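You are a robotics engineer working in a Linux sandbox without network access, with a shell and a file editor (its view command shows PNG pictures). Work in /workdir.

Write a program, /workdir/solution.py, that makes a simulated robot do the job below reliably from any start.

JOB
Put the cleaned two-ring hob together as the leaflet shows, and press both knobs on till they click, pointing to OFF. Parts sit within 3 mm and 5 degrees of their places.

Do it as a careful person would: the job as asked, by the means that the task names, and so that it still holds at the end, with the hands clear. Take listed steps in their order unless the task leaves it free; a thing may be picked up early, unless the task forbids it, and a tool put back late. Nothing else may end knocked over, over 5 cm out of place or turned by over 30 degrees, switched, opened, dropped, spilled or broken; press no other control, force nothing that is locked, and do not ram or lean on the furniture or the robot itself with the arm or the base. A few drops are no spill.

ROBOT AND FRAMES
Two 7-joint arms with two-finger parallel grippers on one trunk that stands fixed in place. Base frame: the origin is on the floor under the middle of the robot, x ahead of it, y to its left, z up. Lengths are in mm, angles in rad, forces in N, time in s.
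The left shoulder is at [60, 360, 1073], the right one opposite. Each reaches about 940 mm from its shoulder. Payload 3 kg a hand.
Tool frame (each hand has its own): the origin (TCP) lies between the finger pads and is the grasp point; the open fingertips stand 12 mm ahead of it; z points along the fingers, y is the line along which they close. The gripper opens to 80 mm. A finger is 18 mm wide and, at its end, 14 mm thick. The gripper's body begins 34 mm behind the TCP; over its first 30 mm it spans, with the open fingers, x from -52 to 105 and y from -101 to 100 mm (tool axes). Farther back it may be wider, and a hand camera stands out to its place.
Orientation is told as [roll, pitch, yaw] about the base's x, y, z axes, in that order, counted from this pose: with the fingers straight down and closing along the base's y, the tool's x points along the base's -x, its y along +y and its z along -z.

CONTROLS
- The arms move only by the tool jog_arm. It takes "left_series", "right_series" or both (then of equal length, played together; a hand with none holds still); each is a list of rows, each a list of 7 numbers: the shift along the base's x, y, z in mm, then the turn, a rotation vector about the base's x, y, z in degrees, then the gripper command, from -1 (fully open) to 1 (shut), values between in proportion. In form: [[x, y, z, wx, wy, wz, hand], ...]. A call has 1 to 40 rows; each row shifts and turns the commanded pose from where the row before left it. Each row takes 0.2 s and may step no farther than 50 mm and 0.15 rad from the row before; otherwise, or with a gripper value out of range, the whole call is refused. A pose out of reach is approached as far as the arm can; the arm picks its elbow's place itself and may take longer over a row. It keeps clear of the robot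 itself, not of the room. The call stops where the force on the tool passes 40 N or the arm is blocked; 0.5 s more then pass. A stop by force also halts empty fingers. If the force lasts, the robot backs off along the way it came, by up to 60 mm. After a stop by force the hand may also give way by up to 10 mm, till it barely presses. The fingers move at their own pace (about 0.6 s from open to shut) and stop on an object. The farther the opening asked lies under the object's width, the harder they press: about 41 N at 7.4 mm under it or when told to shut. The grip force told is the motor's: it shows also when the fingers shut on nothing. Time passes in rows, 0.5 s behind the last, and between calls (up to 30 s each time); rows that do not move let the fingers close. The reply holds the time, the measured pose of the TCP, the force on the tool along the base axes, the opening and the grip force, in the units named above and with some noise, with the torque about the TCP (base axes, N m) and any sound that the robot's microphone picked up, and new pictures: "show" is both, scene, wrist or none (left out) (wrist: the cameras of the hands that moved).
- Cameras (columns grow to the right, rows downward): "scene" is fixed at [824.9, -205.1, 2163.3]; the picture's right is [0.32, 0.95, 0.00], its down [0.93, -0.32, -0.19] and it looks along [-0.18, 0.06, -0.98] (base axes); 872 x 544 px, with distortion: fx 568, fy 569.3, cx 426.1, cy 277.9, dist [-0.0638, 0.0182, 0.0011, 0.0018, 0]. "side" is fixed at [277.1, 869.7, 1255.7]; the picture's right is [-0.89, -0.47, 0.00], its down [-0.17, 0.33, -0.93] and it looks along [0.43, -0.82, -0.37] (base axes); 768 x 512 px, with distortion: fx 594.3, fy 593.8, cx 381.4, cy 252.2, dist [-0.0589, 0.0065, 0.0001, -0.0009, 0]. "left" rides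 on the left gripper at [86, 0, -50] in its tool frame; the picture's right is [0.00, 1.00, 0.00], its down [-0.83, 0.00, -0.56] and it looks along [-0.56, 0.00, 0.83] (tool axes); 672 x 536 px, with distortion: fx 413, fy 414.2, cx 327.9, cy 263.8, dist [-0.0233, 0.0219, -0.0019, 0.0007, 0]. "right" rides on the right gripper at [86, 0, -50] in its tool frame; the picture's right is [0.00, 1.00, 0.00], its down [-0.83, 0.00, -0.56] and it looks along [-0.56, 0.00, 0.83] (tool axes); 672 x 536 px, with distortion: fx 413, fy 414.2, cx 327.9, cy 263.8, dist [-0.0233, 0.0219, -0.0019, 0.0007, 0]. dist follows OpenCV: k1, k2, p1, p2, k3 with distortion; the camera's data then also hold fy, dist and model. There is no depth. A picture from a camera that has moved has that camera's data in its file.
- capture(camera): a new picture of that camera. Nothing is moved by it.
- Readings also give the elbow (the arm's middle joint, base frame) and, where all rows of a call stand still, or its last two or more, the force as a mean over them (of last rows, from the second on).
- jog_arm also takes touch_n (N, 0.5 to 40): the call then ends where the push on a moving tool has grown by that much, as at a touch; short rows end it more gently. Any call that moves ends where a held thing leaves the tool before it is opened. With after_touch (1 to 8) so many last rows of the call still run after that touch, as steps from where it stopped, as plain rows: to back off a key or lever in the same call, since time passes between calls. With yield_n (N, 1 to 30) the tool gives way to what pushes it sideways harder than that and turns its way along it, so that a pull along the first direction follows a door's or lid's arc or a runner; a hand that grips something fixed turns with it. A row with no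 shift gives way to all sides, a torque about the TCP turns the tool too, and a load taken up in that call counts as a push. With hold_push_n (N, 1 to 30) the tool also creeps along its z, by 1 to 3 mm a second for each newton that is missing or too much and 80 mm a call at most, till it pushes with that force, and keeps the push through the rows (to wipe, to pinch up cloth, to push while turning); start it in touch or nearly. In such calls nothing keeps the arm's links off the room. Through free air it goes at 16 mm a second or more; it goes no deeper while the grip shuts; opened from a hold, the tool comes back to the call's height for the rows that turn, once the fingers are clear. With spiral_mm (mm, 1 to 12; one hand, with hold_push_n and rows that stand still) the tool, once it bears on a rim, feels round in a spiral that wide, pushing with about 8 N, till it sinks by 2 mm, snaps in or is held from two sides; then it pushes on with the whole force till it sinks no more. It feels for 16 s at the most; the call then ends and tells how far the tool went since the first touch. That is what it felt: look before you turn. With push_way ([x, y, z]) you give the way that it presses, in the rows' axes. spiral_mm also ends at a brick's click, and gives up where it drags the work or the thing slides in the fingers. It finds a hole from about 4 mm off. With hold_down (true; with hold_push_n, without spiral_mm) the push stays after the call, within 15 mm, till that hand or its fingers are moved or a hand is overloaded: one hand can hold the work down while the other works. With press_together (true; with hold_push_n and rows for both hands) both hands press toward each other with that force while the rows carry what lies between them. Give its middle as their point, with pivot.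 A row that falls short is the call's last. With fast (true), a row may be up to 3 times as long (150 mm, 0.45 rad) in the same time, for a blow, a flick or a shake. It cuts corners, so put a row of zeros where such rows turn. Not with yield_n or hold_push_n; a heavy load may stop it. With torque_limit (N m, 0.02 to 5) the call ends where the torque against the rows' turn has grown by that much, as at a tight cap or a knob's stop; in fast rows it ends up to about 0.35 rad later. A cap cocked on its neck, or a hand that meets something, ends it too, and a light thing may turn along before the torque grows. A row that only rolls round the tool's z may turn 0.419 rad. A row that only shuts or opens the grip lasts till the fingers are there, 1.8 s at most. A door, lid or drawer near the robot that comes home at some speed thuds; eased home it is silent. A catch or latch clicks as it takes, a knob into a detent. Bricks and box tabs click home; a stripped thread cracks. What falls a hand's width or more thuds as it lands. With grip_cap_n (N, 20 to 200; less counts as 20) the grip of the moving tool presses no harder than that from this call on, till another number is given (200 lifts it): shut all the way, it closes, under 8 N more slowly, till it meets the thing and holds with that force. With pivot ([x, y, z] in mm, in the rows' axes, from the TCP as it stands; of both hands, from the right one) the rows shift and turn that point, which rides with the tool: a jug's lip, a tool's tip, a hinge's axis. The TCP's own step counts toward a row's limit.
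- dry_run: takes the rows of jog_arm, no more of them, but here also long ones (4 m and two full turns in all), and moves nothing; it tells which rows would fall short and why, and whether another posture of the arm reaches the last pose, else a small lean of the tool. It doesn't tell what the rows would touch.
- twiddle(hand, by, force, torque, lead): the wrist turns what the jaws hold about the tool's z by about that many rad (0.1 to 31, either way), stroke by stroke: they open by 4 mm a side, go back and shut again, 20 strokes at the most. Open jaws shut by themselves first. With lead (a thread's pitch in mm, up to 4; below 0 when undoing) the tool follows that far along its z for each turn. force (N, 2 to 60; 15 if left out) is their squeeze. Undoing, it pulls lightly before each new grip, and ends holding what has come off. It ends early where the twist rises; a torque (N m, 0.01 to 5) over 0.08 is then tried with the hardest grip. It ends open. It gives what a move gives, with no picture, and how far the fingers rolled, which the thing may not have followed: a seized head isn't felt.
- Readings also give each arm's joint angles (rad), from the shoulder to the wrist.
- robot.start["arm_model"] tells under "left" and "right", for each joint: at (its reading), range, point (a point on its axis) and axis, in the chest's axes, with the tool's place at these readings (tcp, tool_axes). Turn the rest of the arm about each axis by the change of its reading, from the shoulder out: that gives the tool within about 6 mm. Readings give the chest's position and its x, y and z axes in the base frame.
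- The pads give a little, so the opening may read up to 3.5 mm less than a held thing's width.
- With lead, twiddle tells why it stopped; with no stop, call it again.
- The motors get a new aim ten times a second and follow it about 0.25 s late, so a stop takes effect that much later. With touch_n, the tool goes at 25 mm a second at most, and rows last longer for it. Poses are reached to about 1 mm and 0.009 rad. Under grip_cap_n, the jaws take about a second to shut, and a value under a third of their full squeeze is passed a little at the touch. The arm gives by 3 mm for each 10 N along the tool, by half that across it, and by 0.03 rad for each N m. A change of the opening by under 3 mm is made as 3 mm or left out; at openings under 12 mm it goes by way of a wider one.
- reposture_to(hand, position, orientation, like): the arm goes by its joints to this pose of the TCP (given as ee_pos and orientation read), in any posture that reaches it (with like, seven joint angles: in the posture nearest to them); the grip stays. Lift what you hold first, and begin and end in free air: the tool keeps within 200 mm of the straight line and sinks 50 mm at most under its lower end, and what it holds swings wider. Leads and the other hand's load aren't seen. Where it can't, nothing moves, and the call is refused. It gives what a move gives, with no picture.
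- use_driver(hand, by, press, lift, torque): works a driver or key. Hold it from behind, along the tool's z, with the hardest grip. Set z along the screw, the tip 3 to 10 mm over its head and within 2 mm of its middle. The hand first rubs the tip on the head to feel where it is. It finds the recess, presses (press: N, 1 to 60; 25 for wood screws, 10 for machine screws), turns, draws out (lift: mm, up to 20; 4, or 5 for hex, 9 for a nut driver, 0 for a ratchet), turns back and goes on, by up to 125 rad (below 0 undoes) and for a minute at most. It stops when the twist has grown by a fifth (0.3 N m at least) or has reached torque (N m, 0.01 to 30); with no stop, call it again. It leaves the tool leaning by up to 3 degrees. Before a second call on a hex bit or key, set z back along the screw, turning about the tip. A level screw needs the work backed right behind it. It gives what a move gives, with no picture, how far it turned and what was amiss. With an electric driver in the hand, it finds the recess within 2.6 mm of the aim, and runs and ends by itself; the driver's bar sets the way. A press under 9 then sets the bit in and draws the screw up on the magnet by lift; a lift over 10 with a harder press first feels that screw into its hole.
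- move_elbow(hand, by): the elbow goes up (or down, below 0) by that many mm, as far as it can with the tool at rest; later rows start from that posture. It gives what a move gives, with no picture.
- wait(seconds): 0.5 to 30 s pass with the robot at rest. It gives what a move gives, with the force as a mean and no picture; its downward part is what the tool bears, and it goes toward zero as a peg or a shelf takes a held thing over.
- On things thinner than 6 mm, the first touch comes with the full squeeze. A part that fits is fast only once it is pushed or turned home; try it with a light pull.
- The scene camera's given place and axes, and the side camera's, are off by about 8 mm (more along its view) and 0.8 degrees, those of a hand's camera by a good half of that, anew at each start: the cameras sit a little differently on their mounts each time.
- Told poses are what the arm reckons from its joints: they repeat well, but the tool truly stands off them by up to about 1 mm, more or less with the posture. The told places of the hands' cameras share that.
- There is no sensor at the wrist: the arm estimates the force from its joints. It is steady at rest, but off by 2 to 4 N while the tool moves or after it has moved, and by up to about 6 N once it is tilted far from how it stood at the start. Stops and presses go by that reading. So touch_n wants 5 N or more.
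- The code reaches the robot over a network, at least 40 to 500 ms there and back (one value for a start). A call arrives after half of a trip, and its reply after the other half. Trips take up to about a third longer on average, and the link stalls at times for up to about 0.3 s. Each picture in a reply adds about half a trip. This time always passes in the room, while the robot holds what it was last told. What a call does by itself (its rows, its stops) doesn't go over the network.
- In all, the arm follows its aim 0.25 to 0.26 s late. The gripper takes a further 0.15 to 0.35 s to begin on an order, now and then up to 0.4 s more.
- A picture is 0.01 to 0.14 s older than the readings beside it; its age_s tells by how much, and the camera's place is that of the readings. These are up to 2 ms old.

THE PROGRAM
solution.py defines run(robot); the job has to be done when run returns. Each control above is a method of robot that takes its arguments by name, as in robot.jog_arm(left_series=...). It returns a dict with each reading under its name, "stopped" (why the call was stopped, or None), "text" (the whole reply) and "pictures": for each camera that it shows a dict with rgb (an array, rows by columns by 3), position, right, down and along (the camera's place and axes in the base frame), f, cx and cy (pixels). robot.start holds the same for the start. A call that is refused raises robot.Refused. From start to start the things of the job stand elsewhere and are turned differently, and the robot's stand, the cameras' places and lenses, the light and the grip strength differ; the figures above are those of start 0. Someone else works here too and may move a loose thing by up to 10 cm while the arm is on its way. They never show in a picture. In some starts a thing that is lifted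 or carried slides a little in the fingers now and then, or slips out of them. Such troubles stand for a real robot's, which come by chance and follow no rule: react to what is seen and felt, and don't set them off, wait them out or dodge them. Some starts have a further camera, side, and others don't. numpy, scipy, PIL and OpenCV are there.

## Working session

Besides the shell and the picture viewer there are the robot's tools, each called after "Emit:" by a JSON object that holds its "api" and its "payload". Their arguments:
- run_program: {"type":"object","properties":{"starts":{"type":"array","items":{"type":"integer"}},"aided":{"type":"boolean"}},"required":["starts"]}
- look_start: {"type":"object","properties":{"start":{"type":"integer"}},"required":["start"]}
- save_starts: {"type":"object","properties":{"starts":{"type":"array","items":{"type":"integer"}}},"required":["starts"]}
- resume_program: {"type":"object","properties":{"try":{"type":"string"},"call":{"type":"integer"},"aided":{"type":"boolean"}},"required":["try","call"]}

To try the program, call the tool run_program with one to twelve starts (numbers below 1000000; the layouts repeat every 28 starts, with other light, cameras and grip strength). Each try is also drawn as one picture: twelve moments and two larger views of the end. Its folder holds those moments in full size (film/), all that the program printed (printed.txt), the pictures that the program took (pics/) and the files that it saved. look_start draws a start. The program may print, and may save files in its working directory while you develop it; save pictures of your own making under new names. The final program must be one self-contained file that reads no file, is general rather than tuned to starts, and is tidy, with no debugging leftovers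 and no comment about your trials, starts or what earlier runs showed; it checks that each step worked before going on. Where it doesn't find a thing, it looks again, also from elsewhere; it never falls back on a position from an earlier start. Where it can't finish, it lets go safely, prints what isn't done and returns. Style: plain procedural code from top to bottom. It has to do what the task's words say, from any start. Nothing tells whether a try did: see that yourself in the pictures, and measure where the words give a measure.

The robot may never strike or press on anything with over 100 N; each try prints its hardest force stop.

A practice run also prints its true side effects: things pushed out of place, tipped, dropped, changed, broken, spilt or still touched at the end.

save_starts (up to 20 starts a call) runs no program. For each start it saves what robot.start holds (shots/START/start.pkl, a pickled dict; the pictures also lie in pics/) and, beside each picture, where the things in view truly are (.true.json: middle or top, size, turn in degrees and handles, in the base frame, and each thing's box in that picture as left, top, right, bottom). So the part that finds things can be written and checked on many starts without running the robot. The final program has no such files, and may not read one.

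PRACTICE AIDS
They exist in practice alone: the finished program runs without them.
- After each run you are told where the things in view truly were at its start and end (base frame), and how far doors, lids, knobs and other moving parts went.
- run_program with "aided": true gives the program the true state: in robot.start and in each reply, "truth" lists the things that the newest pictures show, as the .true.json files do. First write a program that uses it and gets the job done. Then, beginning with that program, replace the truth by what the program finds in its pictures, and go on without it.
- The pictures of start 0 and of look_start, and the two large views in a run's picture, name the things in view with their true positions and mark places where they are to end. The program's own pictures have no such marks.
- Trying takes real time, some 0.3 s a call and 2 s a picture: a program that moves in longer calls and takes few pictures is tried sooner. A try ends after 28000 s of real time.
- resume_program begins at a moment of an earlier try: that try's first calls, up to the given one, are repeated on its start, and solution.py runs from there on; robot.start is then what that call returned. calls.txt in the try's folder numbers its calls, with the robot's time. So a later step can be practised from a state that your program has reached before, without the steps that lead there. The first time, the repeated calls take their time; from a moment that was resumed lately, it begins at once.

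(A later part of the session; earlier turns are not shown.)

Emit:
{"api": "run_program", "payload": {"starts": [68,78,76,80,81,82,83,84,85,86,87,88], "aided": true}}

```text
start 68: the program ran to its end; ended at 790 s after 386 calls; force stops 0; side effects: none; picture: runs/023_start68/film.png
truly, at the start (base frame, mm): large drip pan middle [851.0, 305.0, 832.0], turned -90.0 degrees; large burner head middle [654.0, -660.0, 836.0], turned -110.0 degrees; large flame ring middle [695.0, 508.0, 832.0], turned -156.0 degrees; large burner cap middle [846.0, 500.0, 830.0], turned 89.0 degrees; large pan support middle [654.0, 300.0, 861.0], turned -90.0 degrees; small drip pan middle [831.0, -455.0, 832.0], turned -90.0 degrees; small burner head middle [597.0, 447.0, 836.0], turned -50.0 degrees; small flame ring middle [729.0, -573.0, 832.0], turned -60.0 degrees; small burner cap middle [660.0, -778.0, 827.0], turned 58.0 degrees; small pan support middle [644.0, -450.0, 856.0], turned -90.0 degrees; wok ring middle [869.0, -620.0, 835.0], turned -83.0 degrees; two-ring hob knob middle [917.0, 428.0, 837.0], turned -74.0 degrees; two-ring hob knob middle [737.0, -771.0, 834.0], turned -96.0 degrees; two-ring hob middle [701.0, -90.0, 875.0], turned -90.0 degrees; leaflet middle [898.0, -80.0, 1090.0], turned -90.0 degrees; drying mat middle [750.0, 370.0, 821.0], turned -90.0 degrees
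truly, at the end (base frame, mm): large drip pan middle [729.0, 49.0, 907.0], turned -150.0 degrees; large burner head middle [724.0, 51.0, 917.0], turned -90.0 degrees; large flame ring middle [729.0, 49.0, 931.0], turned -158.0 degrees; large burner cap middle [729.0, 50.0, 942.0], turned 88.0 degrees; large pan support middle [729.0, 50.0, 936.0], turned -90.0 degrees; small drip pan middle [729.0, -215.0, 907.0], turned -45.0 degrees; small burner head middle [725.0, -215.0, 917.0], turned -90.0 degrees; small flame ring middle [730.0, -215.0, 931.0], turned -59.0 degrees; small burner cap middle [729.0, -214.0, 942.0], turned 58.0 degrees; small pan support middle [730.0, -215.0, 931.0], turned -90.0 degrees; wok ring middle [729.0, 51.0, 976.0], turned -83.0 degrees; two-ring hob knob middle [601.0, -40.0, 915.0], turned -90.0 degrees; two-ring hob knob middle [601.0, -120.0, 915.0], turned -90.0 degrees; drying mat middle [751.0, 369.0, 821.0], turned -90.0 degrees; drying mat middle [750.0, -535.0, 821.0], turned -90.0 degrees
truly, parts that move: top left dish cupboard drawer slides from 0 (shut) to 308 (open) mm: 0 at the start, 0 to 0 on the way, 0 at the end; top right dish cupboard drawer slides from 0 (shut) to 308 (open) mm: 0 at the start, 0 to 0 on the way, 0 at the end; left dish cupboard door turns from 0 (shut) to 108 (open) degrees: 0 at the start, 0 to 0 on the way, 0 at the end; right dish cupboard door turns from 0 (shut) to 108 (open) degrees: 0 at the start, 0 to 0 on the way, 0 at the end
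large flame ring: the large flame ring has slipped out of the hand
small flame ring: the small flame ring has slipped out of the hand
small flame ring: the small flame ring has slipped out of the hand
large pan support: the large pan support has slipped out of the hand
small pan support: the small pan support has slipped out of the hand
left knob: the left knob has slipped out of the hand
The hob is put together.

start 78: the program ran to its end; ended at 821 s after 348 calls; force stops 0; side effects: none; picture: runs/023_start78/film.png
truly, at the start (base frame, mm): large drip pan middle [851.0, 305.0, 832.0], turned -90.0 degrees; large burner head middle [867.0, -751.0, 833.0], turned -16.0 degrees; large flame ring middle [691.0, 455.0, 832.0], turned -90.0 degrees; large burner cap middle [914.0, 485.0, 830.0], turned 101.0 degrees; large pan support middle [654.0, 300.0, 861.0], turned -90.0 degrees; small drip pan middle [831.0, -455.0, 832.0], turned -90.0 degrees; small burner head middle [578.0, 476.0, 836.0], turned -77.0 degrees; small flame ring middle [555.0, -588.0, 832.0], turned -2.0 degrees; small burner cap middle [728.0, -584.0, 830.0], turned 49.0 degrees; small pan support middle [644.0, -450.0, 856.0], turned -90.0 degrees; wok ring middle [861.0, -615.0, 835.0], turned 0.0 degrees; two-ring hob knob middle [794.0, 524.0, 837.0], turned -158.0 degrees; two-ring hob knob middle [704.0, -793.0, 834.0], turned 143.0 degrees; leaflet middle [898.0, -80.0, 1090.0], turned -90.0 degrees; two-ring hob middle [701.0, -90.0, 875.0], turned -90.0 degrees
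truly, at the end (base frame, mm): large drip pan middle [729.0, 49.0, 907.0], turned -35.0 degrees; large burner head middle [724.0, 50.0, 917.0], turned -90.0 degrees; large flame ring middle [729.0, 50.0, 931.0], turned -45.0 degrees; large burner cap middle [729.0, 50.0, 942.0], turned 101.0 degrees; large pan support middle [729.0, 50.0, 936.0], turned -90.0 degrees; small drip pan middle [729.0, -215.0, 907.0], turned -45.0 degrees; small burner head middle [725.0, -215.0, 917.0], turned -90.0 degrees; small flame ring middle [730.0, -215.0, 931.0], turned -1.0 degrees; small burner cap middle [730.0, -215.0, 942.0], turned 64.0 degrees; small pan support middle [729.0, -216.0, 931.0], turned -180.0 degrees; wok ring middle [729.0, 51.0, 976.0], turned 90.0 degrees; two-ring hob knob middle [601.0, -40.0, 915.0], turned -90.0 degrees; two-ring hob knob middle [601.0, -120.0, 915.0], turned -90.0 degrees; drying mat middle [750.0, 370.0, 821.0], turned -90.0 degrees; drying mat middle [750.0, -535.0, 821.0], turned -90.0 degrees
truly, parts that move: top left dish cupboard drawer slides from 0 (shut) to 308 (open) mm: 0 at the start, 0 to 0 on the way, 0 at the end; top right dish cupboard drawer slides from 0 (shut) to 308 (open) mm: 0 at the start, 0 to 0 on the way, 0 at the end; left dish cupboard door turns from 0 (shut) to 108 (open) degrees: 0 at the start, 0 to 0 on the way, 0 at the end; right dish cupboard door turns from 0 (shut) to 108 (open) degrees: 0 at the start, 0 to 0 on the way, 0 at the end
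right knob: the right knob has slipped out of the hand
The hob is put together.

start 76: the program ran to its end; ended at 622 s after 291 calls; force stops 0; side effects: none; picture: runs/023_start76/film.png
truly, at the start (base frame, mm): large drip pan middle [851.0, 305.0, 832.0], turned -90.0 degrees; large burner head middle [594.0, -589.0, 836.0], turned 10.0 degrees; large flame ring middle [666.0, 478.0, 832.0], turned 112.0 degrees; large burner cap middle [771.0, 491.0, 830.0], turned 168.0 degrees; large pan support middle [654.0, 300.0, 861.0], turned -90.0 degrees; small drip pan middle [825.0, -465.0, 832.0], turned 2.0 degrees; small burner head middle [579.0, 444.0, 836.0], turned 108.0 degrees; small flame ring middle [762.0, -741.0, 829.0], turned 6.0 degrees; small burner cap middle [681.0, -691.0, 830.0], turned -159.0 degrees; small pan support middle [644.0, -450.0, 856.0], turned -90.0 degrees; wok ring middle [861.0, -615.0, 835.0], turned 0.0 degrees; two-ring hob knob middle [873.0, 526.0, 837.0], turned -135.0 degrees; two-ring hob knob middle [604.0, -689.0, 837.0], turned 36.0 degrees; drying mat middle [750.0, 370.0, 821.0], turned -90.0 degrees; two-ring hob middle [701.0, -90.0, 875.0], turned -90.0 degrees; leaflet middle [898.0, -80.0, 1090.0], turned -90.0 degrees
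truly, at the end (base frame, mm): large drip pan middle [730.0, 50.0, 907.0], turned -150.0 degrees; large burner head middle [725.0, 50.0, 917.0], turned -90.0 degrees; large flame ring middle [729.0, 49.0, 931.0], turned 112.0 degrees; large burner cap middle [729.0, 50.0, 942.0], turned 168.0 degrees; large pan support middle [729.0, 50.0, 936.0], turned -90.0 degrees; small drip pan middle [729.0, -215.0, 907.0], turned 48.0 degrees; small burner head middle [724.0, -215.0, 917.0], turned -91.0 degrees; small flame ring middle [729.0, -215.0, 931.0], turned 6.0 degrees; small burner cap middle [729.0, -216.0, 942.0], turned -159.0 degrees; small pan support middle [730.0, -214.0, 931.0], turned -90.0 degrees; wok ring middle [730.0, 51.0, 976.0], turned 30.0 degrees; two-ring hob knob middle [601.0, -40.0, 915.0], turned -90.0 degrees; two-ring hob knob middle [601.0, -120.0, 915.0], turned -91.0 degrees; drying mat middle [751.0, 370.0, 821.0], turned -90.0 degrees; drying mat middle [751.0, -534.0, 821.0], turned -90.0 degrees
truly, parts that move: top left dish cupboard drawer slides from 0 (shut) to 308 (open) mm: 0 at the start, 0 to 0 on the way, 0 at the end; top right dish cupboard drawer slides from 0 (shut) to 308 (open) mm: 0 at the start, 0 to 0 on the way, 0 at the end; left dish cupboard door turns from 0 (shut) to 108 (open) degrees: 0 at the start, 0 to 0 on the way, 0 at the end
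The hob is put together.

start 80: the program ran to its end; ended at 683 s after 319 calls; force stops 0; side effects: none; picture: runs/023_start80/film.png
truly, at the start (base frame, mm): large drip pan middle [851.0, 305.0, 832.0], turned -90.0 degrees; large burner head middle [597.0, -598.0, 836.0], turned -50.0 degrees; large flame ring middle [692.0, 512.0, 832.0], turned -17.0 degrees; large burner cap middle [828.0, 515.0, 830.0], turned 87.0 degrees; large pan support middle [654.0, 300.0, 861.0], turned -90.0 degrees; small drip pan middle [807.0, -456.0, 832.0], turned 2.0 degrees; small burner head middle [583.0, 479.0, 836.0], turned -133.0 degrees; small flame ring middle [639.0, -770.0, 829.0], turned 1.0 degrees; small burner cap middle [780.0, -753.0, 827.0], turned -10.0 degrees; small pan support middle [644.0, -450.0, 856.0], turned -90.0 degrees; wok ring middle [861.0, -615.0, 835.0], turned 0.0 degrees; two-ring hob knob middle [860.0, 424.0, 837.0], turned -151.0 degrees; two-ring hob knob middle [639.0, -702.0, 837.0], turned 148.0 degrees; leaflet middle [898.0, -80.0, 1090.0], turned -90.0 degrees; two-ring hob middle [701.0, -90.0, 875.0], turned -90.0 degrees; drying mat middle [750.0, 370.0, 821.0], turned -90.0 degrees
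truly, at the end (base frame, mm): large drip pan middle [729.0, 49.0, 907.0], turned -149.0 degrees; large burner head middle [724.0, 50.0, 917.0], turned -90.0 degrees; large flame ring middle [729.0, 50.0, 931.0], turned -17.0 degrees; large burner cap middle [729.0, 50.0, 942.0], turned 87.0 degrees; large pan support middle [729.0, 50.0, 936.0], turned 0.0 degrees; small drip pan middle [729.0, -214.0, 907.0], turned 1.0 degrees; small burner head middle [725.0, -215.0, 917.0], turned -90.0 degrees; small flame ring middle [729.0, -215.0, 931.0], turned -29.0 degrees; small burner cap middle [730.0, -214.0, 942.0], turned -8.0 degrees; small pan support middle [729.0, -214.0, 931.0], turned 0.0 degrees; wok ring middle [729.0, 51.0, 976.0], turned 90.0 degrees; two-ring hob knob middle [601.0, -40.0, 915.0], turned -90.0 degrees; two-ring hob knob middle [601.0, -120.0, 915.0], turned -90.0 degrees; drying mat middle [751.0, 369.0, 821.0], turned -90.0 degrees; drying mat middle [750.0, -535.0, 821.0], turned -90.0 degrees
truly, parts that move: top left dish cupboard drawer slides from 0 (shut) to 308 (open) mm: 0 at the start, 0 to 0 on the way, 0 at the end; top right dish cupboard drawer slides from 0 (shut) to 308 (open) mm: 0 at the start, 0 to 0 on the way, 0 at the end; left dish cupboard door turns from 0 (shut) to 108 (open) degrees: 0 at the start, 0 to 0 on the way, 0 at the end; right dish cupboard door turns from 0 (shut) to 108 (open) degrees: 0 at the start, 0 to 0 on the way, 0 at the end
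large drip pan: there was no room to grip the large drip pan
The hob is put together.

start 81: the program ran to its end; ended at 824 s after 332 calls; force stops 0; side effects: none; picture: runs/023_start81/film.png
truly, at the start (base frame, mm): large drip pan middle [851.0, 305.0, 832.0], turned -90.0 degrees; large burner head middle [705.0, -770.0, 833.0], turned -82.0 degrees; large flame ring middle [731.0, 484.0, 832.0], turned -172.0 degrees; large burner cap middle [826.0, 515.0, 830.0], turned -29.0 degrees; large pan support middle [654.0, 300.0, 861.0], turned -90.0 degrees; small drip pan middle [831.0, -455.0, 832.0], turned -90.0 degrees; small burner head middle [578.0, 471.0, 836.0], turned -38.0 degrees; small flame ring middle [684.0, -619.0, 832.0], turned 179.0 degrees; small burner cap middle [604.0, -578.0, 830.0], turned 18.0 degrees; small pan support middle [644.0, -450.0, 856.0], turned -90.0 degrees; wok ring middle [861.0, -615.0, 835.0], turned 0.0 degrees; two-ring hob knob middle [921.0, 503.0, 837.0], turned 48.0 degrees; two-ring hob knob middle [827.0, -739.0, 834.0], turned -155.0 degrees; two-ring hob middle [701.0, -90.0, 875.0], turned -90.0 degrees; leaflet middle [898.0, -80.0, 1090.0], turned -90.0 degrees
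truly, at the end (base frame, mm): large drip pan middle [730.0, 50.0, 907.0], turned -150.0 degrees; large burner head middle [724.0, 50.0, 917.0], turned -90.0 degrees; large flame ring middle [729.0, 50.0, 931.0], turned -172.0 degrees; large burner cap middle [729.0, 49.0, 942.0], turned -28.0 degrees; large pan support middle [730.0, 49.0, 936.0], turned 178.0 degrees; small drip pan middle [729.0, -215.0, 907.0], turned -45.0 degrees; small burner head middle [725.0, -215.0, 917.0], turned -90.0 degrees; small flame ring middle [729.0, -215.0, 931.0], turned 164.0 degrees; small burner cap middle [730.0, -215.0, 942.0], turned -27.0 degrees; small pan support middle [729.0, -214.0, 931.0], turned 0.0 degrees; wok ring middle [729.0, 50.0, 976.0], turned 30.0 degrees; two-ring hob knob middle [601.0, -40.0, 915.0], turned -90.0 degrees; two-ring hob knob middle [601.0, -120.0, 915.0], turned -90.0 degrees; drying mat middle [750.0, 370.0, 821.0], turned -90.0 degrees; drying mat middle [751.0, -534.0, 821.0], turned -90.0 degrees
truly, parts that move: top left dish cupboard drawer slides from 0 (shut) to 308 (open) mm: 0 at the start, 0 to 0 on the way, 0 at the end; top right dish cupboard drawer slides from 0 (shut) to 308 (open) mm: 0 at the start, 0 to 0 on the way, 0 at the end; left dish cupboard door turns from 0 (shut) to 108 (open) degrees: 0 at the start, 0 to 0 on the way, 0 at the end
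wok ring: the fingers did not close on the wok ring
wok ring: the wok ring does not go down into its place
The hob is put together.

start 82: the program ran to its end; ended at 772 s after 313 calls; force stops 0; side effects: none; picture: runs/023_start82/film.png
truly, at the start (base frame, mm): large drip pan middle [851.0, 305.0, 832.0], turned -90.0 degrees; large burner head middle [549.0, -758.0, 833.0], turned -39.0 degrees; large flame ring middle [691.0, 455.0, 832.0], turned -90.0 degrees; large burner cap middle [784.0, 487.0, 830.0], turned -127.0 degrees; large pan support middle [654.0, 300.0, 861.0], turned -90.0 degrees; small drip pan middle [856.0, -477.0, 832.0], turned 84.0 degrees; small burner head middle [597.0, 447.0, 836.0], turned -50.0 degrees; small flame ring middle [792.0, -771.0, 829.0], turned 133.0 degrees; small burner cap middle [647.0, -758.0, 827.0], turned 173.0 degrees; small pan support middle [636.0, -461.0, 856.0], turned -91.0 degrees; wok ring middle [850.0, -630.0, 835.0], turned -1.0 degrees; two-ring hob knob middle [885.0, 436.0, 837.0], turned -99.0 degrees; two-ring hob knob middle [674.0, -583.0, 837.0], turned 4.0 degrees; drying mat middle [750.0, 370.0, 821.0], turned -90.0 degrees; two-ring hob middle [701.0, -90.0, 875.0], turned -90.0 degrees; leaflet middle [898.0, -80.0, 1090.0], turned -90.0 degrees
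truly, at the end (base frame, mm): large drip pan middle [731.0, 50.0, 907.0], turned -150.0 degrees; large burner head middle [725.0, 51.0, 917.0], turned -90.0 degrees; large flame ring middle [730.0, 50.0, 931.0], turned -135.0 degrees; large burner cap middle [729.0, 50.0, 942.0], turned -127.0 degrees; large pan support middle [729.0, 50.0, 936.0], turned -90.0 degrees; small drip pan middle [730.0, -215.0, 907.0], turned 127.0 degrees; small burner head middle [725.0, -215.0, 917.0], turned -90.0 degrees; small flame ring middle [730.0, -215.0, 931.0], turned 163.0 degrees; small burner cap middle [730.0, -214.0, 942.0], turned 172.0 degrees; small pan support middle [729.0, -215.0, 931.0], turned -90.0 degrees; wok ring middle [730.0, 50.0, 976.0], turned 89.0 degrees; two-ring hob knob middle [601.0, -40.0, 915.0], turned -90.0 degrees; two-ring hob knob middle [601.0, -120.0, 915.0], turned -91.0 degrees; drying mat middle [750.0, 370.0, 821.0], turned -90.0 degrees; drying mat middle [741.0, -548.0, 821.0], turned -91.0 degrees
truly, parts that move: top left dish cupboard drawer slides from 0 (shut) to 308 (open) mm: 0 at the start, 0 to 0 on the way, 0 at the end; top right dish cupboard drawer slides from 0 (shut) to 308 (open) mm: 0 at the start, 0 to 0 on the way, 0 at the end; right dish cupboard door turns from 0 (shut) to 108 (open) degrees: 0 at the start, 0 to 0 on the way, 0 at the end; left dish cupboard door turns from 0 (shut) to 108 (open) degrees: 0 at the start, 0 to 0 on the way, 0 at the end
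wok ring: there was no room to grip the wok ring
The hob is put together.

start 83: the program ran to its end; ended at 688 s after 299 calls; force stops 0; side effects: none; picture: runs/023_start83/film.png
truly, at the start (base frame, mm): large drip pan middle [845.0, 309.0, 832.0], turned -88.0 degrees; large burner head middle [698.0, -765.0, 833.0], turned 66.0 degrees; large flame ring middle [738.0, 471.0, 832.0], turned 108.0 degrees; large burner cap middle [893.0, 510.0, 830.0], turned -162.0 degrees; large pan support middle [648.0, 298.0, 861.0], turned -88.0 degrees; small drip pan middle [860.0, -444.0, 832.0], turned 88.0 degrees; small burner head middle [628.0, 507.0, 836.0], turned -54.0 degrees; small flame ring middle [743.0, -612.0, 832.0], turned 13.0 degrees; small burner cap middle [609.0, -600.0, 830.0], turned -88.0 degrees; small pan support middle [644.0, -450.0, 856.0], turned -90.0 degrees; wok ring middle [861.0, -615.0, 835.0], turned 0.0 degrees; two-ring hob knob middle [876.0, 431.0, 837.0], turned -27.0 degrees; two-ring hob knob middle [677.0, -632.0, 837.0], turned 107.0 degrees; leaflet middle [898.0, -80.0, 1090.0], turned -90.0 degrees; two-ring hob middle [701.0, -90.0, 875.0], turned -90.0 degrees; drying mat middle [742.0, 371.0, 821.0], turned -88.0 degrees
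truly, at the end (base frame, mm): large drip pan middle [730.0, 50.0, 907.0], turned -147.0 degrees; large burner head middle [725.0, 50.0, 917.0], turned -91.0 degrees; large flame ring middle [730.0, 50.0, 931.0], turned 93.0 degrees; large burner cap middle [729.0, 50.0, 942.0], turned -177.0 degrees; large pan support middle [730.0, 50.0, 936.0], turned -90.0 degrees; small drip pan middle [729.0, -215.0, 907.0], turned 133.0 degrees; small burner head middle [725.0, -215.0, 917.0], turned -90.0 degrees; small flame ring middle [730.0, -214.0, 931.0], turned 13.0 degrees; small burner cap middle [730.0, -215.0, 942.0], turned -58.0 degrees; small pan support middle [730.0, -215.0, 931.0], turned 180.0 degrees; wok ring middle [729.0, 51.0, 976.0], turned 90.0 degrees; two-ring hob knob middle [601.0, -40.0, 915.0], turned -90.0 degrees; two-ring hob knob middle [601.0, -120.0, 915.0], turned -90.0 degrees; drying mat middle [742.0, 371.0, 821.0], turned -88.0 degrees; drying mat middle [750.0, -535.0, 821.0], turned -90.0 degrees
truly, parts that move: top left dish cupboard drawer slides from 0 (shut) to 308 (open) mm: 0 at the start, 0 to 0 on the way, 0 at the end; top right dish cupboard drawer slides from 0 (shut) to 308 (open) mm: 0 at the start, 0 to 0 on the way, 0 at the end; left dish cupboard door turns from 0 (shut) to 108 (open) degrees: 0 at the start, 0 to 0 on the way, 0 at the end
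The hob is put together.

start 84: the program ran to its end; ended at 717 s after 349 calls; force stops 0; side effects: none; picture: runs/023_start84/film.png
truly, at the start (base frame, mm): large drip pan middle [841.0, 253.0, 832.0], turned -93.0 degrees; large burner head middle [573.0, -645.0, 836.0], turned -103.0 degrees; large flame ring middle [689.0, 411.0, 832.0], turned -93.0 degrees; large burner cap middle [784.0, 406.0, 830.0], turned -93.0 degrees; large pan support middle [644.0, 258.0, 861.0], turned -93.0 degrees; small drip pan middle [831.0, -505.0, 832.0], turned -90.0 degrees; small burner head middle [602.0, 453.0, 836.0], turned 177.0 degrees; small flame ring middle [684.0, -842.0, 829.0], turned -112.0 degrees; small burner cap middle [692.0, -675.0, 830.0], turned 140.0 degrees; small pan support middle [644.0, -500.0, 856.0], turned -90.0 degrees; wok ring middle [877.0, -696.0, 835.0], turned 154.0 degrees; two-ring hob knob middle [868.0, 391.0, 837.0], turned -38.0 degrees; two-ring hob knob middle [594.0, -792.0, 834.0], turned 91.0 degrees; leaflet middle [898.0, -130.0, 1090.0], turned -90.0 degrees; two-ring hob middle [701.0, -140.0, 875.0], turned -90.0 degrees; drying mat middle [743.0, 323.0, 821.0], turned -93.0 degrees
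truly, at the end (base frame, mm): large drip pan middle [730.0, -1.0, 907.0], turned -156.0 degrees; large burner head middle [725.0, 0.0, 917.0], turned -90.0 degrees; large flame ring middle [729.0, 0.0, 931.0], turned -69.0 degrees; large burner cap middle [729.0, 0.0, 942.0], turned -63.0 degrees; large pan support middle [729.0, 0.0, 936.0], turned -180.0 degrees; small drip pan middle [729.0, -265.0, 907.0], turned -45.0 degrees; small burner head middle [725.0, -265.0, 917.0], turned -90.0 degrees; small flame ring middle [730.0, -265.0, 931.0], turned -117.0 degrees; small burner cap middle [730.0, -265.0, 942.0], turned 140.0 degrees; small pan support middle [729.0, -265.0, 931.0], turned -90.0 degrees; wok ring middle [730.0, 0.0, 976.0], turned 154.0 degrees; two-ring hob knob middle [601.0, -90.0, 915.0], turned -90.0 degrees; two-ring hob knob middle [601.0, -170.0, 915.0], turned -90.0 degrees; drying mat middle [743.0, 323.0, 821.0], turned -93.0 degrees; drying mat middle [750.0, -585.0, 821.0], turned -90.0 degrees; two-ring hob middle [701.0, -140.0, 875.0], turned -90.0 degrees
truly, parts that move: top left dish cupboard drawer slides from 0 (shut) to 308 (open) mm: 0 at the start, 0 to 0 on the way, 0 at the end; top right dish cupboard drawer slides from 0 (shut) to 308 (open) mm: 0 at the start, 0 to 0 on the way, 0 at the end; right dish cupboard door turns from 0 (shut) to 108 (open) degrees: 0 at the start, 0 to 0 on the way, 0 at the end
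large flame ring: the large flame ring has slipped out of the hand
large burner cap: the large burner cap has slipped out of the hand
The hob is put together.

start 85: the program ran to its end; ended at 630 s after 308 calls; force stops 0; side effects: none; picture: runs/023_start85/film.png
truly, at the start (base frame, mm): large drip pan middle [840.0, 304.0, 832.0], turned -93.0 degrees; large burner head middle [603.0, -614.0, 836.0], turned 25.0 degrees; large flame ring middle [698.0, 501.0, 832.0], turned -32.0 degrees; large burner cap middle [803.0, 478.0, 830.0], turned -98.0 degrees; large pan support middle [643.0, 308.0, 861.0], turned -93.0 degrees; small drip pan middle [831.0, -479.0, 832.0], turned -90.0 degrees; small burner head middle [560.0, 480.0, 836.0], turned -172.0 degrees; small flame ring middle [653.0, -723.0, 832.0], turned 83.0 degrees; small burner cap middle [737.0, -689.0, 830.0], turned -40.0 degrees; small pan support middle [644.0, -475.0, 856.0], turned -90.0 degrees; wok ring middle [857.0, -686.0, 835.0], turned 94.0 degrees; two-ring hob knob middle [893.0, 461.0, 837.0], turned -6.0 degrees; two-ring hob knob middle [579.0, -720.0, 837.0], turned 164.0 degrees; drying mat middle [742.0, 374.0, 821.0], turned -93.0 degrees; two-ring hob middle [701.0, -90.0, 875.0], turned -90.0 degrees
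truly, at the end (base frame, mm): large drip pan middle [730.0, 50.0, 907.0], turned -153.0 degrees; large burner head middle [725.0, 50.0, 917.0], turned -90.0 degrees; large flame ring middle [729.0, 50.0, 931.0], turned -32.0 degrees; large burner cap middle [729.0, 50.0, 942.0], turned -98.0 degrees; large pan support middle [730.0, 50.0, 936.0], turned 180.0 degrees; small drip pan middle [729.0, -215.0, 907.0], turned -44.0 degrees; small burner head middle [724.0, -215.0, 917.0], turned -91.0 degrees; small flame ring middle [729.0, -216.0, 931.0], turned 83.0 degrees; small burner cap middle [729.0, -215.0, 942.0], turned -40.0 degrees; small pan support middle [729.0, -215.0, 931.0], turned -180.0 degrees; wok ring middle [729.0, 50.0, 976.0], turned 90.0 degrees; two-ring hob knob middle [601.0, -40.0, 915.0], turned -90.0 degrees; two-ring hob knob middle [601.0, -120.0, 915.0], turned -90.0 degrees; drying mat middle [743.0, 374.0, 821.0], turned -93.0 degrees; drying mat middle [752.0, -559.0, 821.0], turned -90.0 degrees
truly, parts that move: top right dish cupboard drawer slides from 0 (shut) to 308 (open) mm: 0 at the start, 0 to 0 on the way, 0 at the end; top left dish cupboard drawer slides from 0 (shut) to 308 (open) mm: 0 at the start, 0 to 0 on the way, 0 at the end; left dish cupboard door turns from 0 (shut) to 108 (open) degrees: 0 at the start, 0 to 0 on the way, 0 at the end
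right knob: the right knob has slipped out of the hand
The hob is put together.

start 86: the program ran to its end; ended at 619 s after 298 calls; force stops 0; side effects: none; picture: runs/023_start86/film.png
truly, at the start (base frame, mm): large drip pan middle [851.0, 305.0, 832.0], turned -90.0 degrees; large burner head middle [597.0, -598.0, 836.0], turned -50.0 degrees; large flame ring middle [691.0, 455.0, 832.0], turned -90.0 degrees; large burner cap middle [789.0, 500.0, 830.0], turned -172.0 degrees; large pan support middle [654.0, 300.0, 861.0], turned -90.0 degrees; small drip pan middle [831.0, -455.0, 832.0], turned -90.0 degrees; small burner head middle [585.0, 471.0, 836.0], turned -49.0 degrees; small flame ring middle [691.0, -580.0, 832.0], turned -90.0 degrees; small burner cap middle [726.0, -655.0, 830.0], turned -90.0 degrees; small pan support middle [644.0, -450.0, 856.0], turned -90.0 degrees; wok ring middle [873.0, -624.0, 835.0], turned 53.0 degrees; two-ring hob knob middle [901.0, 492.0, 837.0], turned -72.0 degrees; two-ring hob knob middle [608.0, -741.0, 834.0], turned 84.0 degrees; two-ring hob middle [701.0, -90.0, 875.0], turned -90.0 degrees; leaflet middle [898.0, -80.0, 1090.0], turned -90.0 degrees
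truly, at the end (base frame, mm): large drip pan middle [730.0, 50.0, 907.0], turned -149.0 degrees; large burner head middle [724.0, 50.0, 917.0], turned -90.0 degrees; large flame ring middle [730.0, 50.0, 931.0], turned -60.0 degrees; large burner cap middle [730.0, 50.0, 942.0], turned -172.0 degrees; large pan support middle [729.0, 50.0, 936.0], turned 180.0 degrees; small drip pan middle [729.0, -215.0, 907.0], turned -45.0 degrees; small burner head middle [725.0, -215.0, 917.0], turned -90.0 degrees; small flame ring middle [730.0, -214.0, 931.0], turned -135.0 degrees; small burner cap middle [730.0, -215.0, 942.0], turned -90.0 degrees; small pan support middle [729.0, -215.0, 931.0], turned -90.0 degrees; wok ring middle [729.0, 50.0, 976.0], turned 53.0 degrees; two-ring hob knob middle [601.0, -40.0, 915.0], turned -90.0 degrees; two-ring hob knob middle [601.0, -120.0, 915.0], turned -90.0 degrees; drying mat middle [750.0, 370.0, 821.0], turned -90.0 degrees; drying mat middle [750.0, -535.0, 821.0], turned -90.0 degrees
truly, parts that move: top left dish cupboard drawer slides from 0 (shut) to 308 (open) mm: 0 at the start, 0 to 0 on the way, 0 at the end; top right dish cupboard drawer slides from 0 (shut) to 308 (open) mm: 0 at the start, 0 to 0 on the way, 0 at the end; left dish cupboard door turns from 0 (shut) to 108 (open) degrees: 0 at the start, 0 to 0 on the way, 0 at the end
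The hob is put together.

start 87: the program ran to its end; ended at 667 s after 313 calls; force stops 0; side effects: none; picture: runs/023_start87/film.png
truly, at the start (base frame, mm): large drip pan middle [851.0, 255.0, 832.0], turned -90.0 degrees; large burner head middle [573.0, -679.0, 836.0], turned -13.0 degrees; large flame ring middle [701.0, 437.0, 832.0], turned -30.0 degrees; large burner cap middle [793.0, 397.0, 830.0], turned 8.0 degrees; large pan support middle [654.0, 250.0, 861.0], turned -90.0 degrees; small drip pan middle [825.0, -525.0, 832.0], turned -89.0 degrees; small burner head middle [566.0, 426.0, 836.0], turned 161.0 degrees; small flame ring middle [684.0, -712.0, 832.0], turned 79.0 degrees; small burner cap middle [603.0, -826.0, 827.0], turned -38.0 degrees; small pan support middle [638.0, -523.0, 856.0], turned -89.0 degrees; wok ring middle [825.0, -760.0, 835.0], turned 94.0 degrees; two-ring hob knob middle [866.0, 442.0, 837.0], turned -12.0 degrees; two-ring hob knob middle [715.0, -791.0, 836.0], turned -33.0 degrees; leaflet middle [898.0, -130.0, 1090.0], turned -90.0 degrees; two-ring hob middle [701.0, -140.0, 875.0], turned -90.0 degrees
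truly, at the end (base frame, mm): large drip pan middle [728.0, 0.0, 907.0], turned -122.0 degrees; large burner head middle [724.0, 0.0, 917.0], turned -90.0 degrees; large flame ring middle [729.0, 0.0, 931.0], turned -30.0 degrees; large burner cap middle [729.0, -1.0, 942.0], turned 40.0 degrees; large pan support middle [729.0, -1.0, 936.0], turned -90.0 degrees; small drip pan middle [729.0, -266.0, 907.0], turned -44.0 degrees; small burner head middle [725.0, -265.0, 917.0], turned -90.0 degrees; small flame ring middle [730.0, -264.0, 931.0], turned 78.0 degrees; small burner cap middle [730.0, -264.0, 942.0], turned -38.0 degrees; small pan support middle [731.0, -265.0, 931.0], turned 0.0 degrees; wok ring middle [730.0, 1.0, 976.0], turned 109.0 degrees; two-ring hob knob middle [601.0, -90.0, 915.0], turned -90.0 degrees; two-ring hob knob middle [601.0, -170.0, 915.0], turned -90.0 degrees; drying mat middle [750.0, 320.0, 821.0], turned -90.0 degrees; drying mat middle [746.0, -606.0, 821.0], turned -89.0 degrees; two-ring hob middle [701.0, -140.0, 875.0], turned -90.0 degrees
truly, parts that move: top right dish cupboard drawer slides from 0 (shut) to 308 (open) mm: 0 at the start, 0 to 0 on the way, 0 at the end; top left dish cupboard drawer slides from 0 (shut) to 308 (open) mm: 0 at the start, 0 to 0 on the way, 0 at the end; right dish cupboard door turns from 0 (shut) to 108 (open) degrees: 0 at the start, 0 to 0 on the way, 0 at the end
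large burner cap: the left hand did not get where it was to go (None)
The hob is put together.

start 88: the program ran to its end; ended at 704 s after 291 calls; force stops 0; side effects: none; picture: runs/023_start88/film.png
truly, at the start (base frame, mm): large drip pan middle [831.0, 280.0, 832.0], turned -179.0 degrees; large burner head middle [597.0, -598.0, 836.0], turned -50.0 degrees; large flame ring middle [685.0, 460.0, 832.0], turned -92.0 degrees; large burner cap middle [773.0, 510.0, 830.0], turned -46.0 degrees; large pan support middle [643.0, 306.0, 861.0], turned -92.0 degrees; small drip pan middle [831.0, -455.0, 832.0], turned -90.0 degrees; small burner head middle [607.0, 525.0, 836.0], turned -7.0 degrees; small flame ring middle [721.0, -580.0, 832.0], turned 91.0 degrees; small burner cap middle [718.0, -753.0, 827.0], turned 101.0 degrees; small pan support middle [644.0, -450.0, 856.0], turned -90.0 degrees; wok ring middle [842.0, -691.0, 835.0], turned -106.0 degrees; two-ring hob knob middle [776.0, 408.0, 837.0], turned -94.0 degrees; two-ring hob knob middle [853.0, -556.0, 837.0], turned 84.0 degrees; leaflet middle [898.0, -80.0, 1090.0], turned -90.0 degrees; two-ring hob middle [701.0, -90.0, 875.0], turned -90.0 degrees; drying mat middle [741.0, 373.0, 821.0], turned -92.0 degrees
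truly, at the end (base frame, mm): large drip pan middle [730.0, 50.0, 907.0], turned 166.0 degrees; large burner head middle [724.0, 49.0, 917.0], turned -90.0 degrees; large flame ring middle [730.0, 50.0, 931.0], turned -62.0 degrees; large burner cap middle [729.0, 50.0, 942.0], turned -46.0 degrees; large pan support middle [729.0, 50.0, 936.0], turned -90.0 degrees; small drip pan middle [730.0, -215.0, 907.0], turned -45.0 degrees; small burner head middle [725.0, -215.0, 917.0], turned -90.0 degrees; small flame ring middle [730.0, -216.0, 931.0], turned 106.0 degrees; small burner cap middle [730.0, -216.0, 942.0], turned 101.0 degrees; small pan support middle [730.0, -216.0, 931.0], turned -90.0 degrees; wok ring middle [729.0, 51.0, 976.0], turned -91.0 degrees; two-ring hob knob middle [601.0, -40.0, 915.0], turned -90.0 degrees; two-ring hob knob middle [601.0, -120.0, 915.0], turned -90.0 degrees; drying mat middle [741.0, 373.0, 821.0], turned -92.0 degrees; drying mat middle [750.0, -535.0, 821.0], turned -90.0 degrees
truly, parts that move: top left dish cupboard drawer slides from 0 (shut) to 308 (open) mm: 0 at the start, 0 to 0 on the way, 0 at the end; top right dish cupboard drawer slides from 0 (shut) to 308 (open) mm: 0 at the start, 0 to 0 on the way, 0 at the end; left dish cupboard door turns from 0 (shut) to 108 (open) degrees: 0 at the start, 0 to 0 on the way, 0 at the end
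The hob is put together.
```

```bash
cd /workdir; grep VERDICT runs/023*/log.txt; wc -l src/*; awk '/^== wok ring/,/^== left knob/' runs/023_start81/log.txt | cut -c1-260
```

```text
runs/023_start68/log.txt:VERDICT ok
runs/023_start76/log.txt:VERDICT ok
runs/023_start78/log.txt:VERDICT ok
runs/023_start80/log.txt:VERDICT ok
runs/023_start81/log.txt:VERDICT ok
runs/023_start82/log.txt:VERDICT ok
runs/023_start83/log.txt:VERDICT ok
runs/023_start84/log.txt:VERDICT ok
runs/023_start85/log.txt:VERDICT ok
runs/023_start86/log.txt:VERDICT ok
runs/023_start87/log.txt:VERDICT ok
runs/023_start88/log.txt:VERDICT ok
  226 src/a_shapes.py
  208 src/b_vision.py
  159 src/c_find.py
  339 src/d_plan.py
  537 src/e_act.py
 1469 total
== wok ring call 220 t 526.2 cpu 56
   pick plan ('right', '(799.4,-616.2,841.6 y-90.0 t0.6)', 3, 'seat', 'reach 693')
   look v58 q0.65 (860.9,-615.2,822.7 y-0.0 t0.2) moved [-0.4  1.  -0.6]  ERR [-1.  -0.2 -0.8] dyaw 0 ttilt 0
   pick plan ('right', '(799.2,-615.2,841.8 y-90.0 t0.2)', 3, 'seat', 'reach 695')
      #224 r {'touch_n': 8} [ 799.3 -614.4  841.7] F [-1.6, 0.4, -0.2] gap 24.4  []
PRINT wok ring: the fingers did not close on the wok ring
   pick plan ('right', '(807.5,-584.3,841.8 y60.0 t0.2)', 3, 'seat', 'reach 693')
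   look v59 q0.29 (840.6,-607.3,823.8 y161.8 t42.2) moved [-20.3   7.8   1.1]  ERR [ 10.1 -75.4  -2.7] dyaw 0 ttilt 0
  find_again wok ring (860.9,-615.2,822.7 y-0.0 t0.2)
   look v61 q0.75 (833.6,-526.0,822.6 y-0.0 t0.4) moved [-0.7 -0.8  0.9]  ERR [-0.3 -1.  -0.8] dyaw 0 ttilt 0
  found (833.6,-526.0,822.6 y-0.0 t0.4) pics 60 61 cpu 1
   pick plan ('right', '(802.8,-579.6,841.8 y-30.0 t0.4)', 3, 'seat', 'reach 689')
   look v62 q0.59 (833.6,-525.7,823.8 y0.0 t0.7) moved [0.  0.4 1.2]  ERR [-0.5 -0.8  0.4] dyaw 0 ttilt 0
   pick plan ('right', '(802.6,-579.4,842.1 y-30.0 t0.7)', 3, 'seat', 'reach 686')
      #238 r {'touch_n': 8} [ 802.3 -579.4  841.8] F [-1.8, -0.3, -1.5] gap 25.1  []
   hold v63 q0.56 gap 3.3 (833.2,-526.1,847.9 y-0.0 t0.4) change [-0.5 -0.4 -0.9] [-0.2  0.5  0. ]  ERR [-0.8 -1.2 -0.6] dyaw 0 ttilt 0
   hold v64 q0.60 gap 3.3 (729.1,49.2,985.3 y30.1 t0.1) change [-0.2  0.   0.4] [ 0.  -0.   0.1]  ERR [ 0.1 -0.8 -0.1] dyaw 0 ttilt 0
      #245 r {'touch_n': 6} [729.8 -12.  988.5] F [-1.7, 0.2, -0.1] gap 3.0 stopped in row 8 (right hand): the force on the tool changed by as much as was asked; the commanded pose now l []
      #246 r {'touch_n': 8} [729.8 -12.2 988.5] F [-1.5, 0.4, -0.4] gap 3.0 stopped in row 6 (right hand): the force on the tool changed by as much as was asked; the commanded pose now l []
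   lowered to (729.4,-11.9,983.1 y-0.2 t0.4) miss [ 0.4 -0.3  5.4] reach 675
      #247 r {'hold_push_n': 8, 'spiral_mm': 3} [729.6 -15.4 987.8] F [1.4, 1.4, 4.6] gap 3.0  []
PRINT wok ring: the wok ring does not go down into its place
      SHORT #248 right goal (729.6,-15.4,1012.8 y-1.2 t0.7) now (728.8,-15.5,1008.8 y-0.4 t0.2) q [0.791, 0.794, -0.513, 1.131, 0.375, 1.302, 0.319] elbow [283.1, -191.9, 1243.2] reach 679 ["right joints allow a turn about the tool's z of: [1.92, -4.189]"]
   hold v65 q0.55 gap 3.0 (728.9,45.5,984.3 y29.6 t0.6) change [ 0.1 -0.2 -5.2] [-0.1  0.3 -0.1]  ERR [ 0.  -1.4 -0.2] dyaw 0 ttilt 1
      #251 r {'touch_n': 6} [729.6 -12.4 988.4] F [-0.7, 1.4, 1.9] gap 3.0  []
   lowered to (729.2,-11.8,988.1 y-0.1 t0.7) miss [ 0.4 -0.6  0.3] reach 675
   look v66 q0.85 (729.1,49.2,964.3 y30.2 t0.3) moved [-0.3  0.3 -0.1]  ERR [ 0.2 -0.8 -0.2] dyaw 0 ttilt 0
   seat True (-0.1,-0.2,0.3 y30.2 t0.3)
== left knob call 256 t 621.5 cpu 60
```

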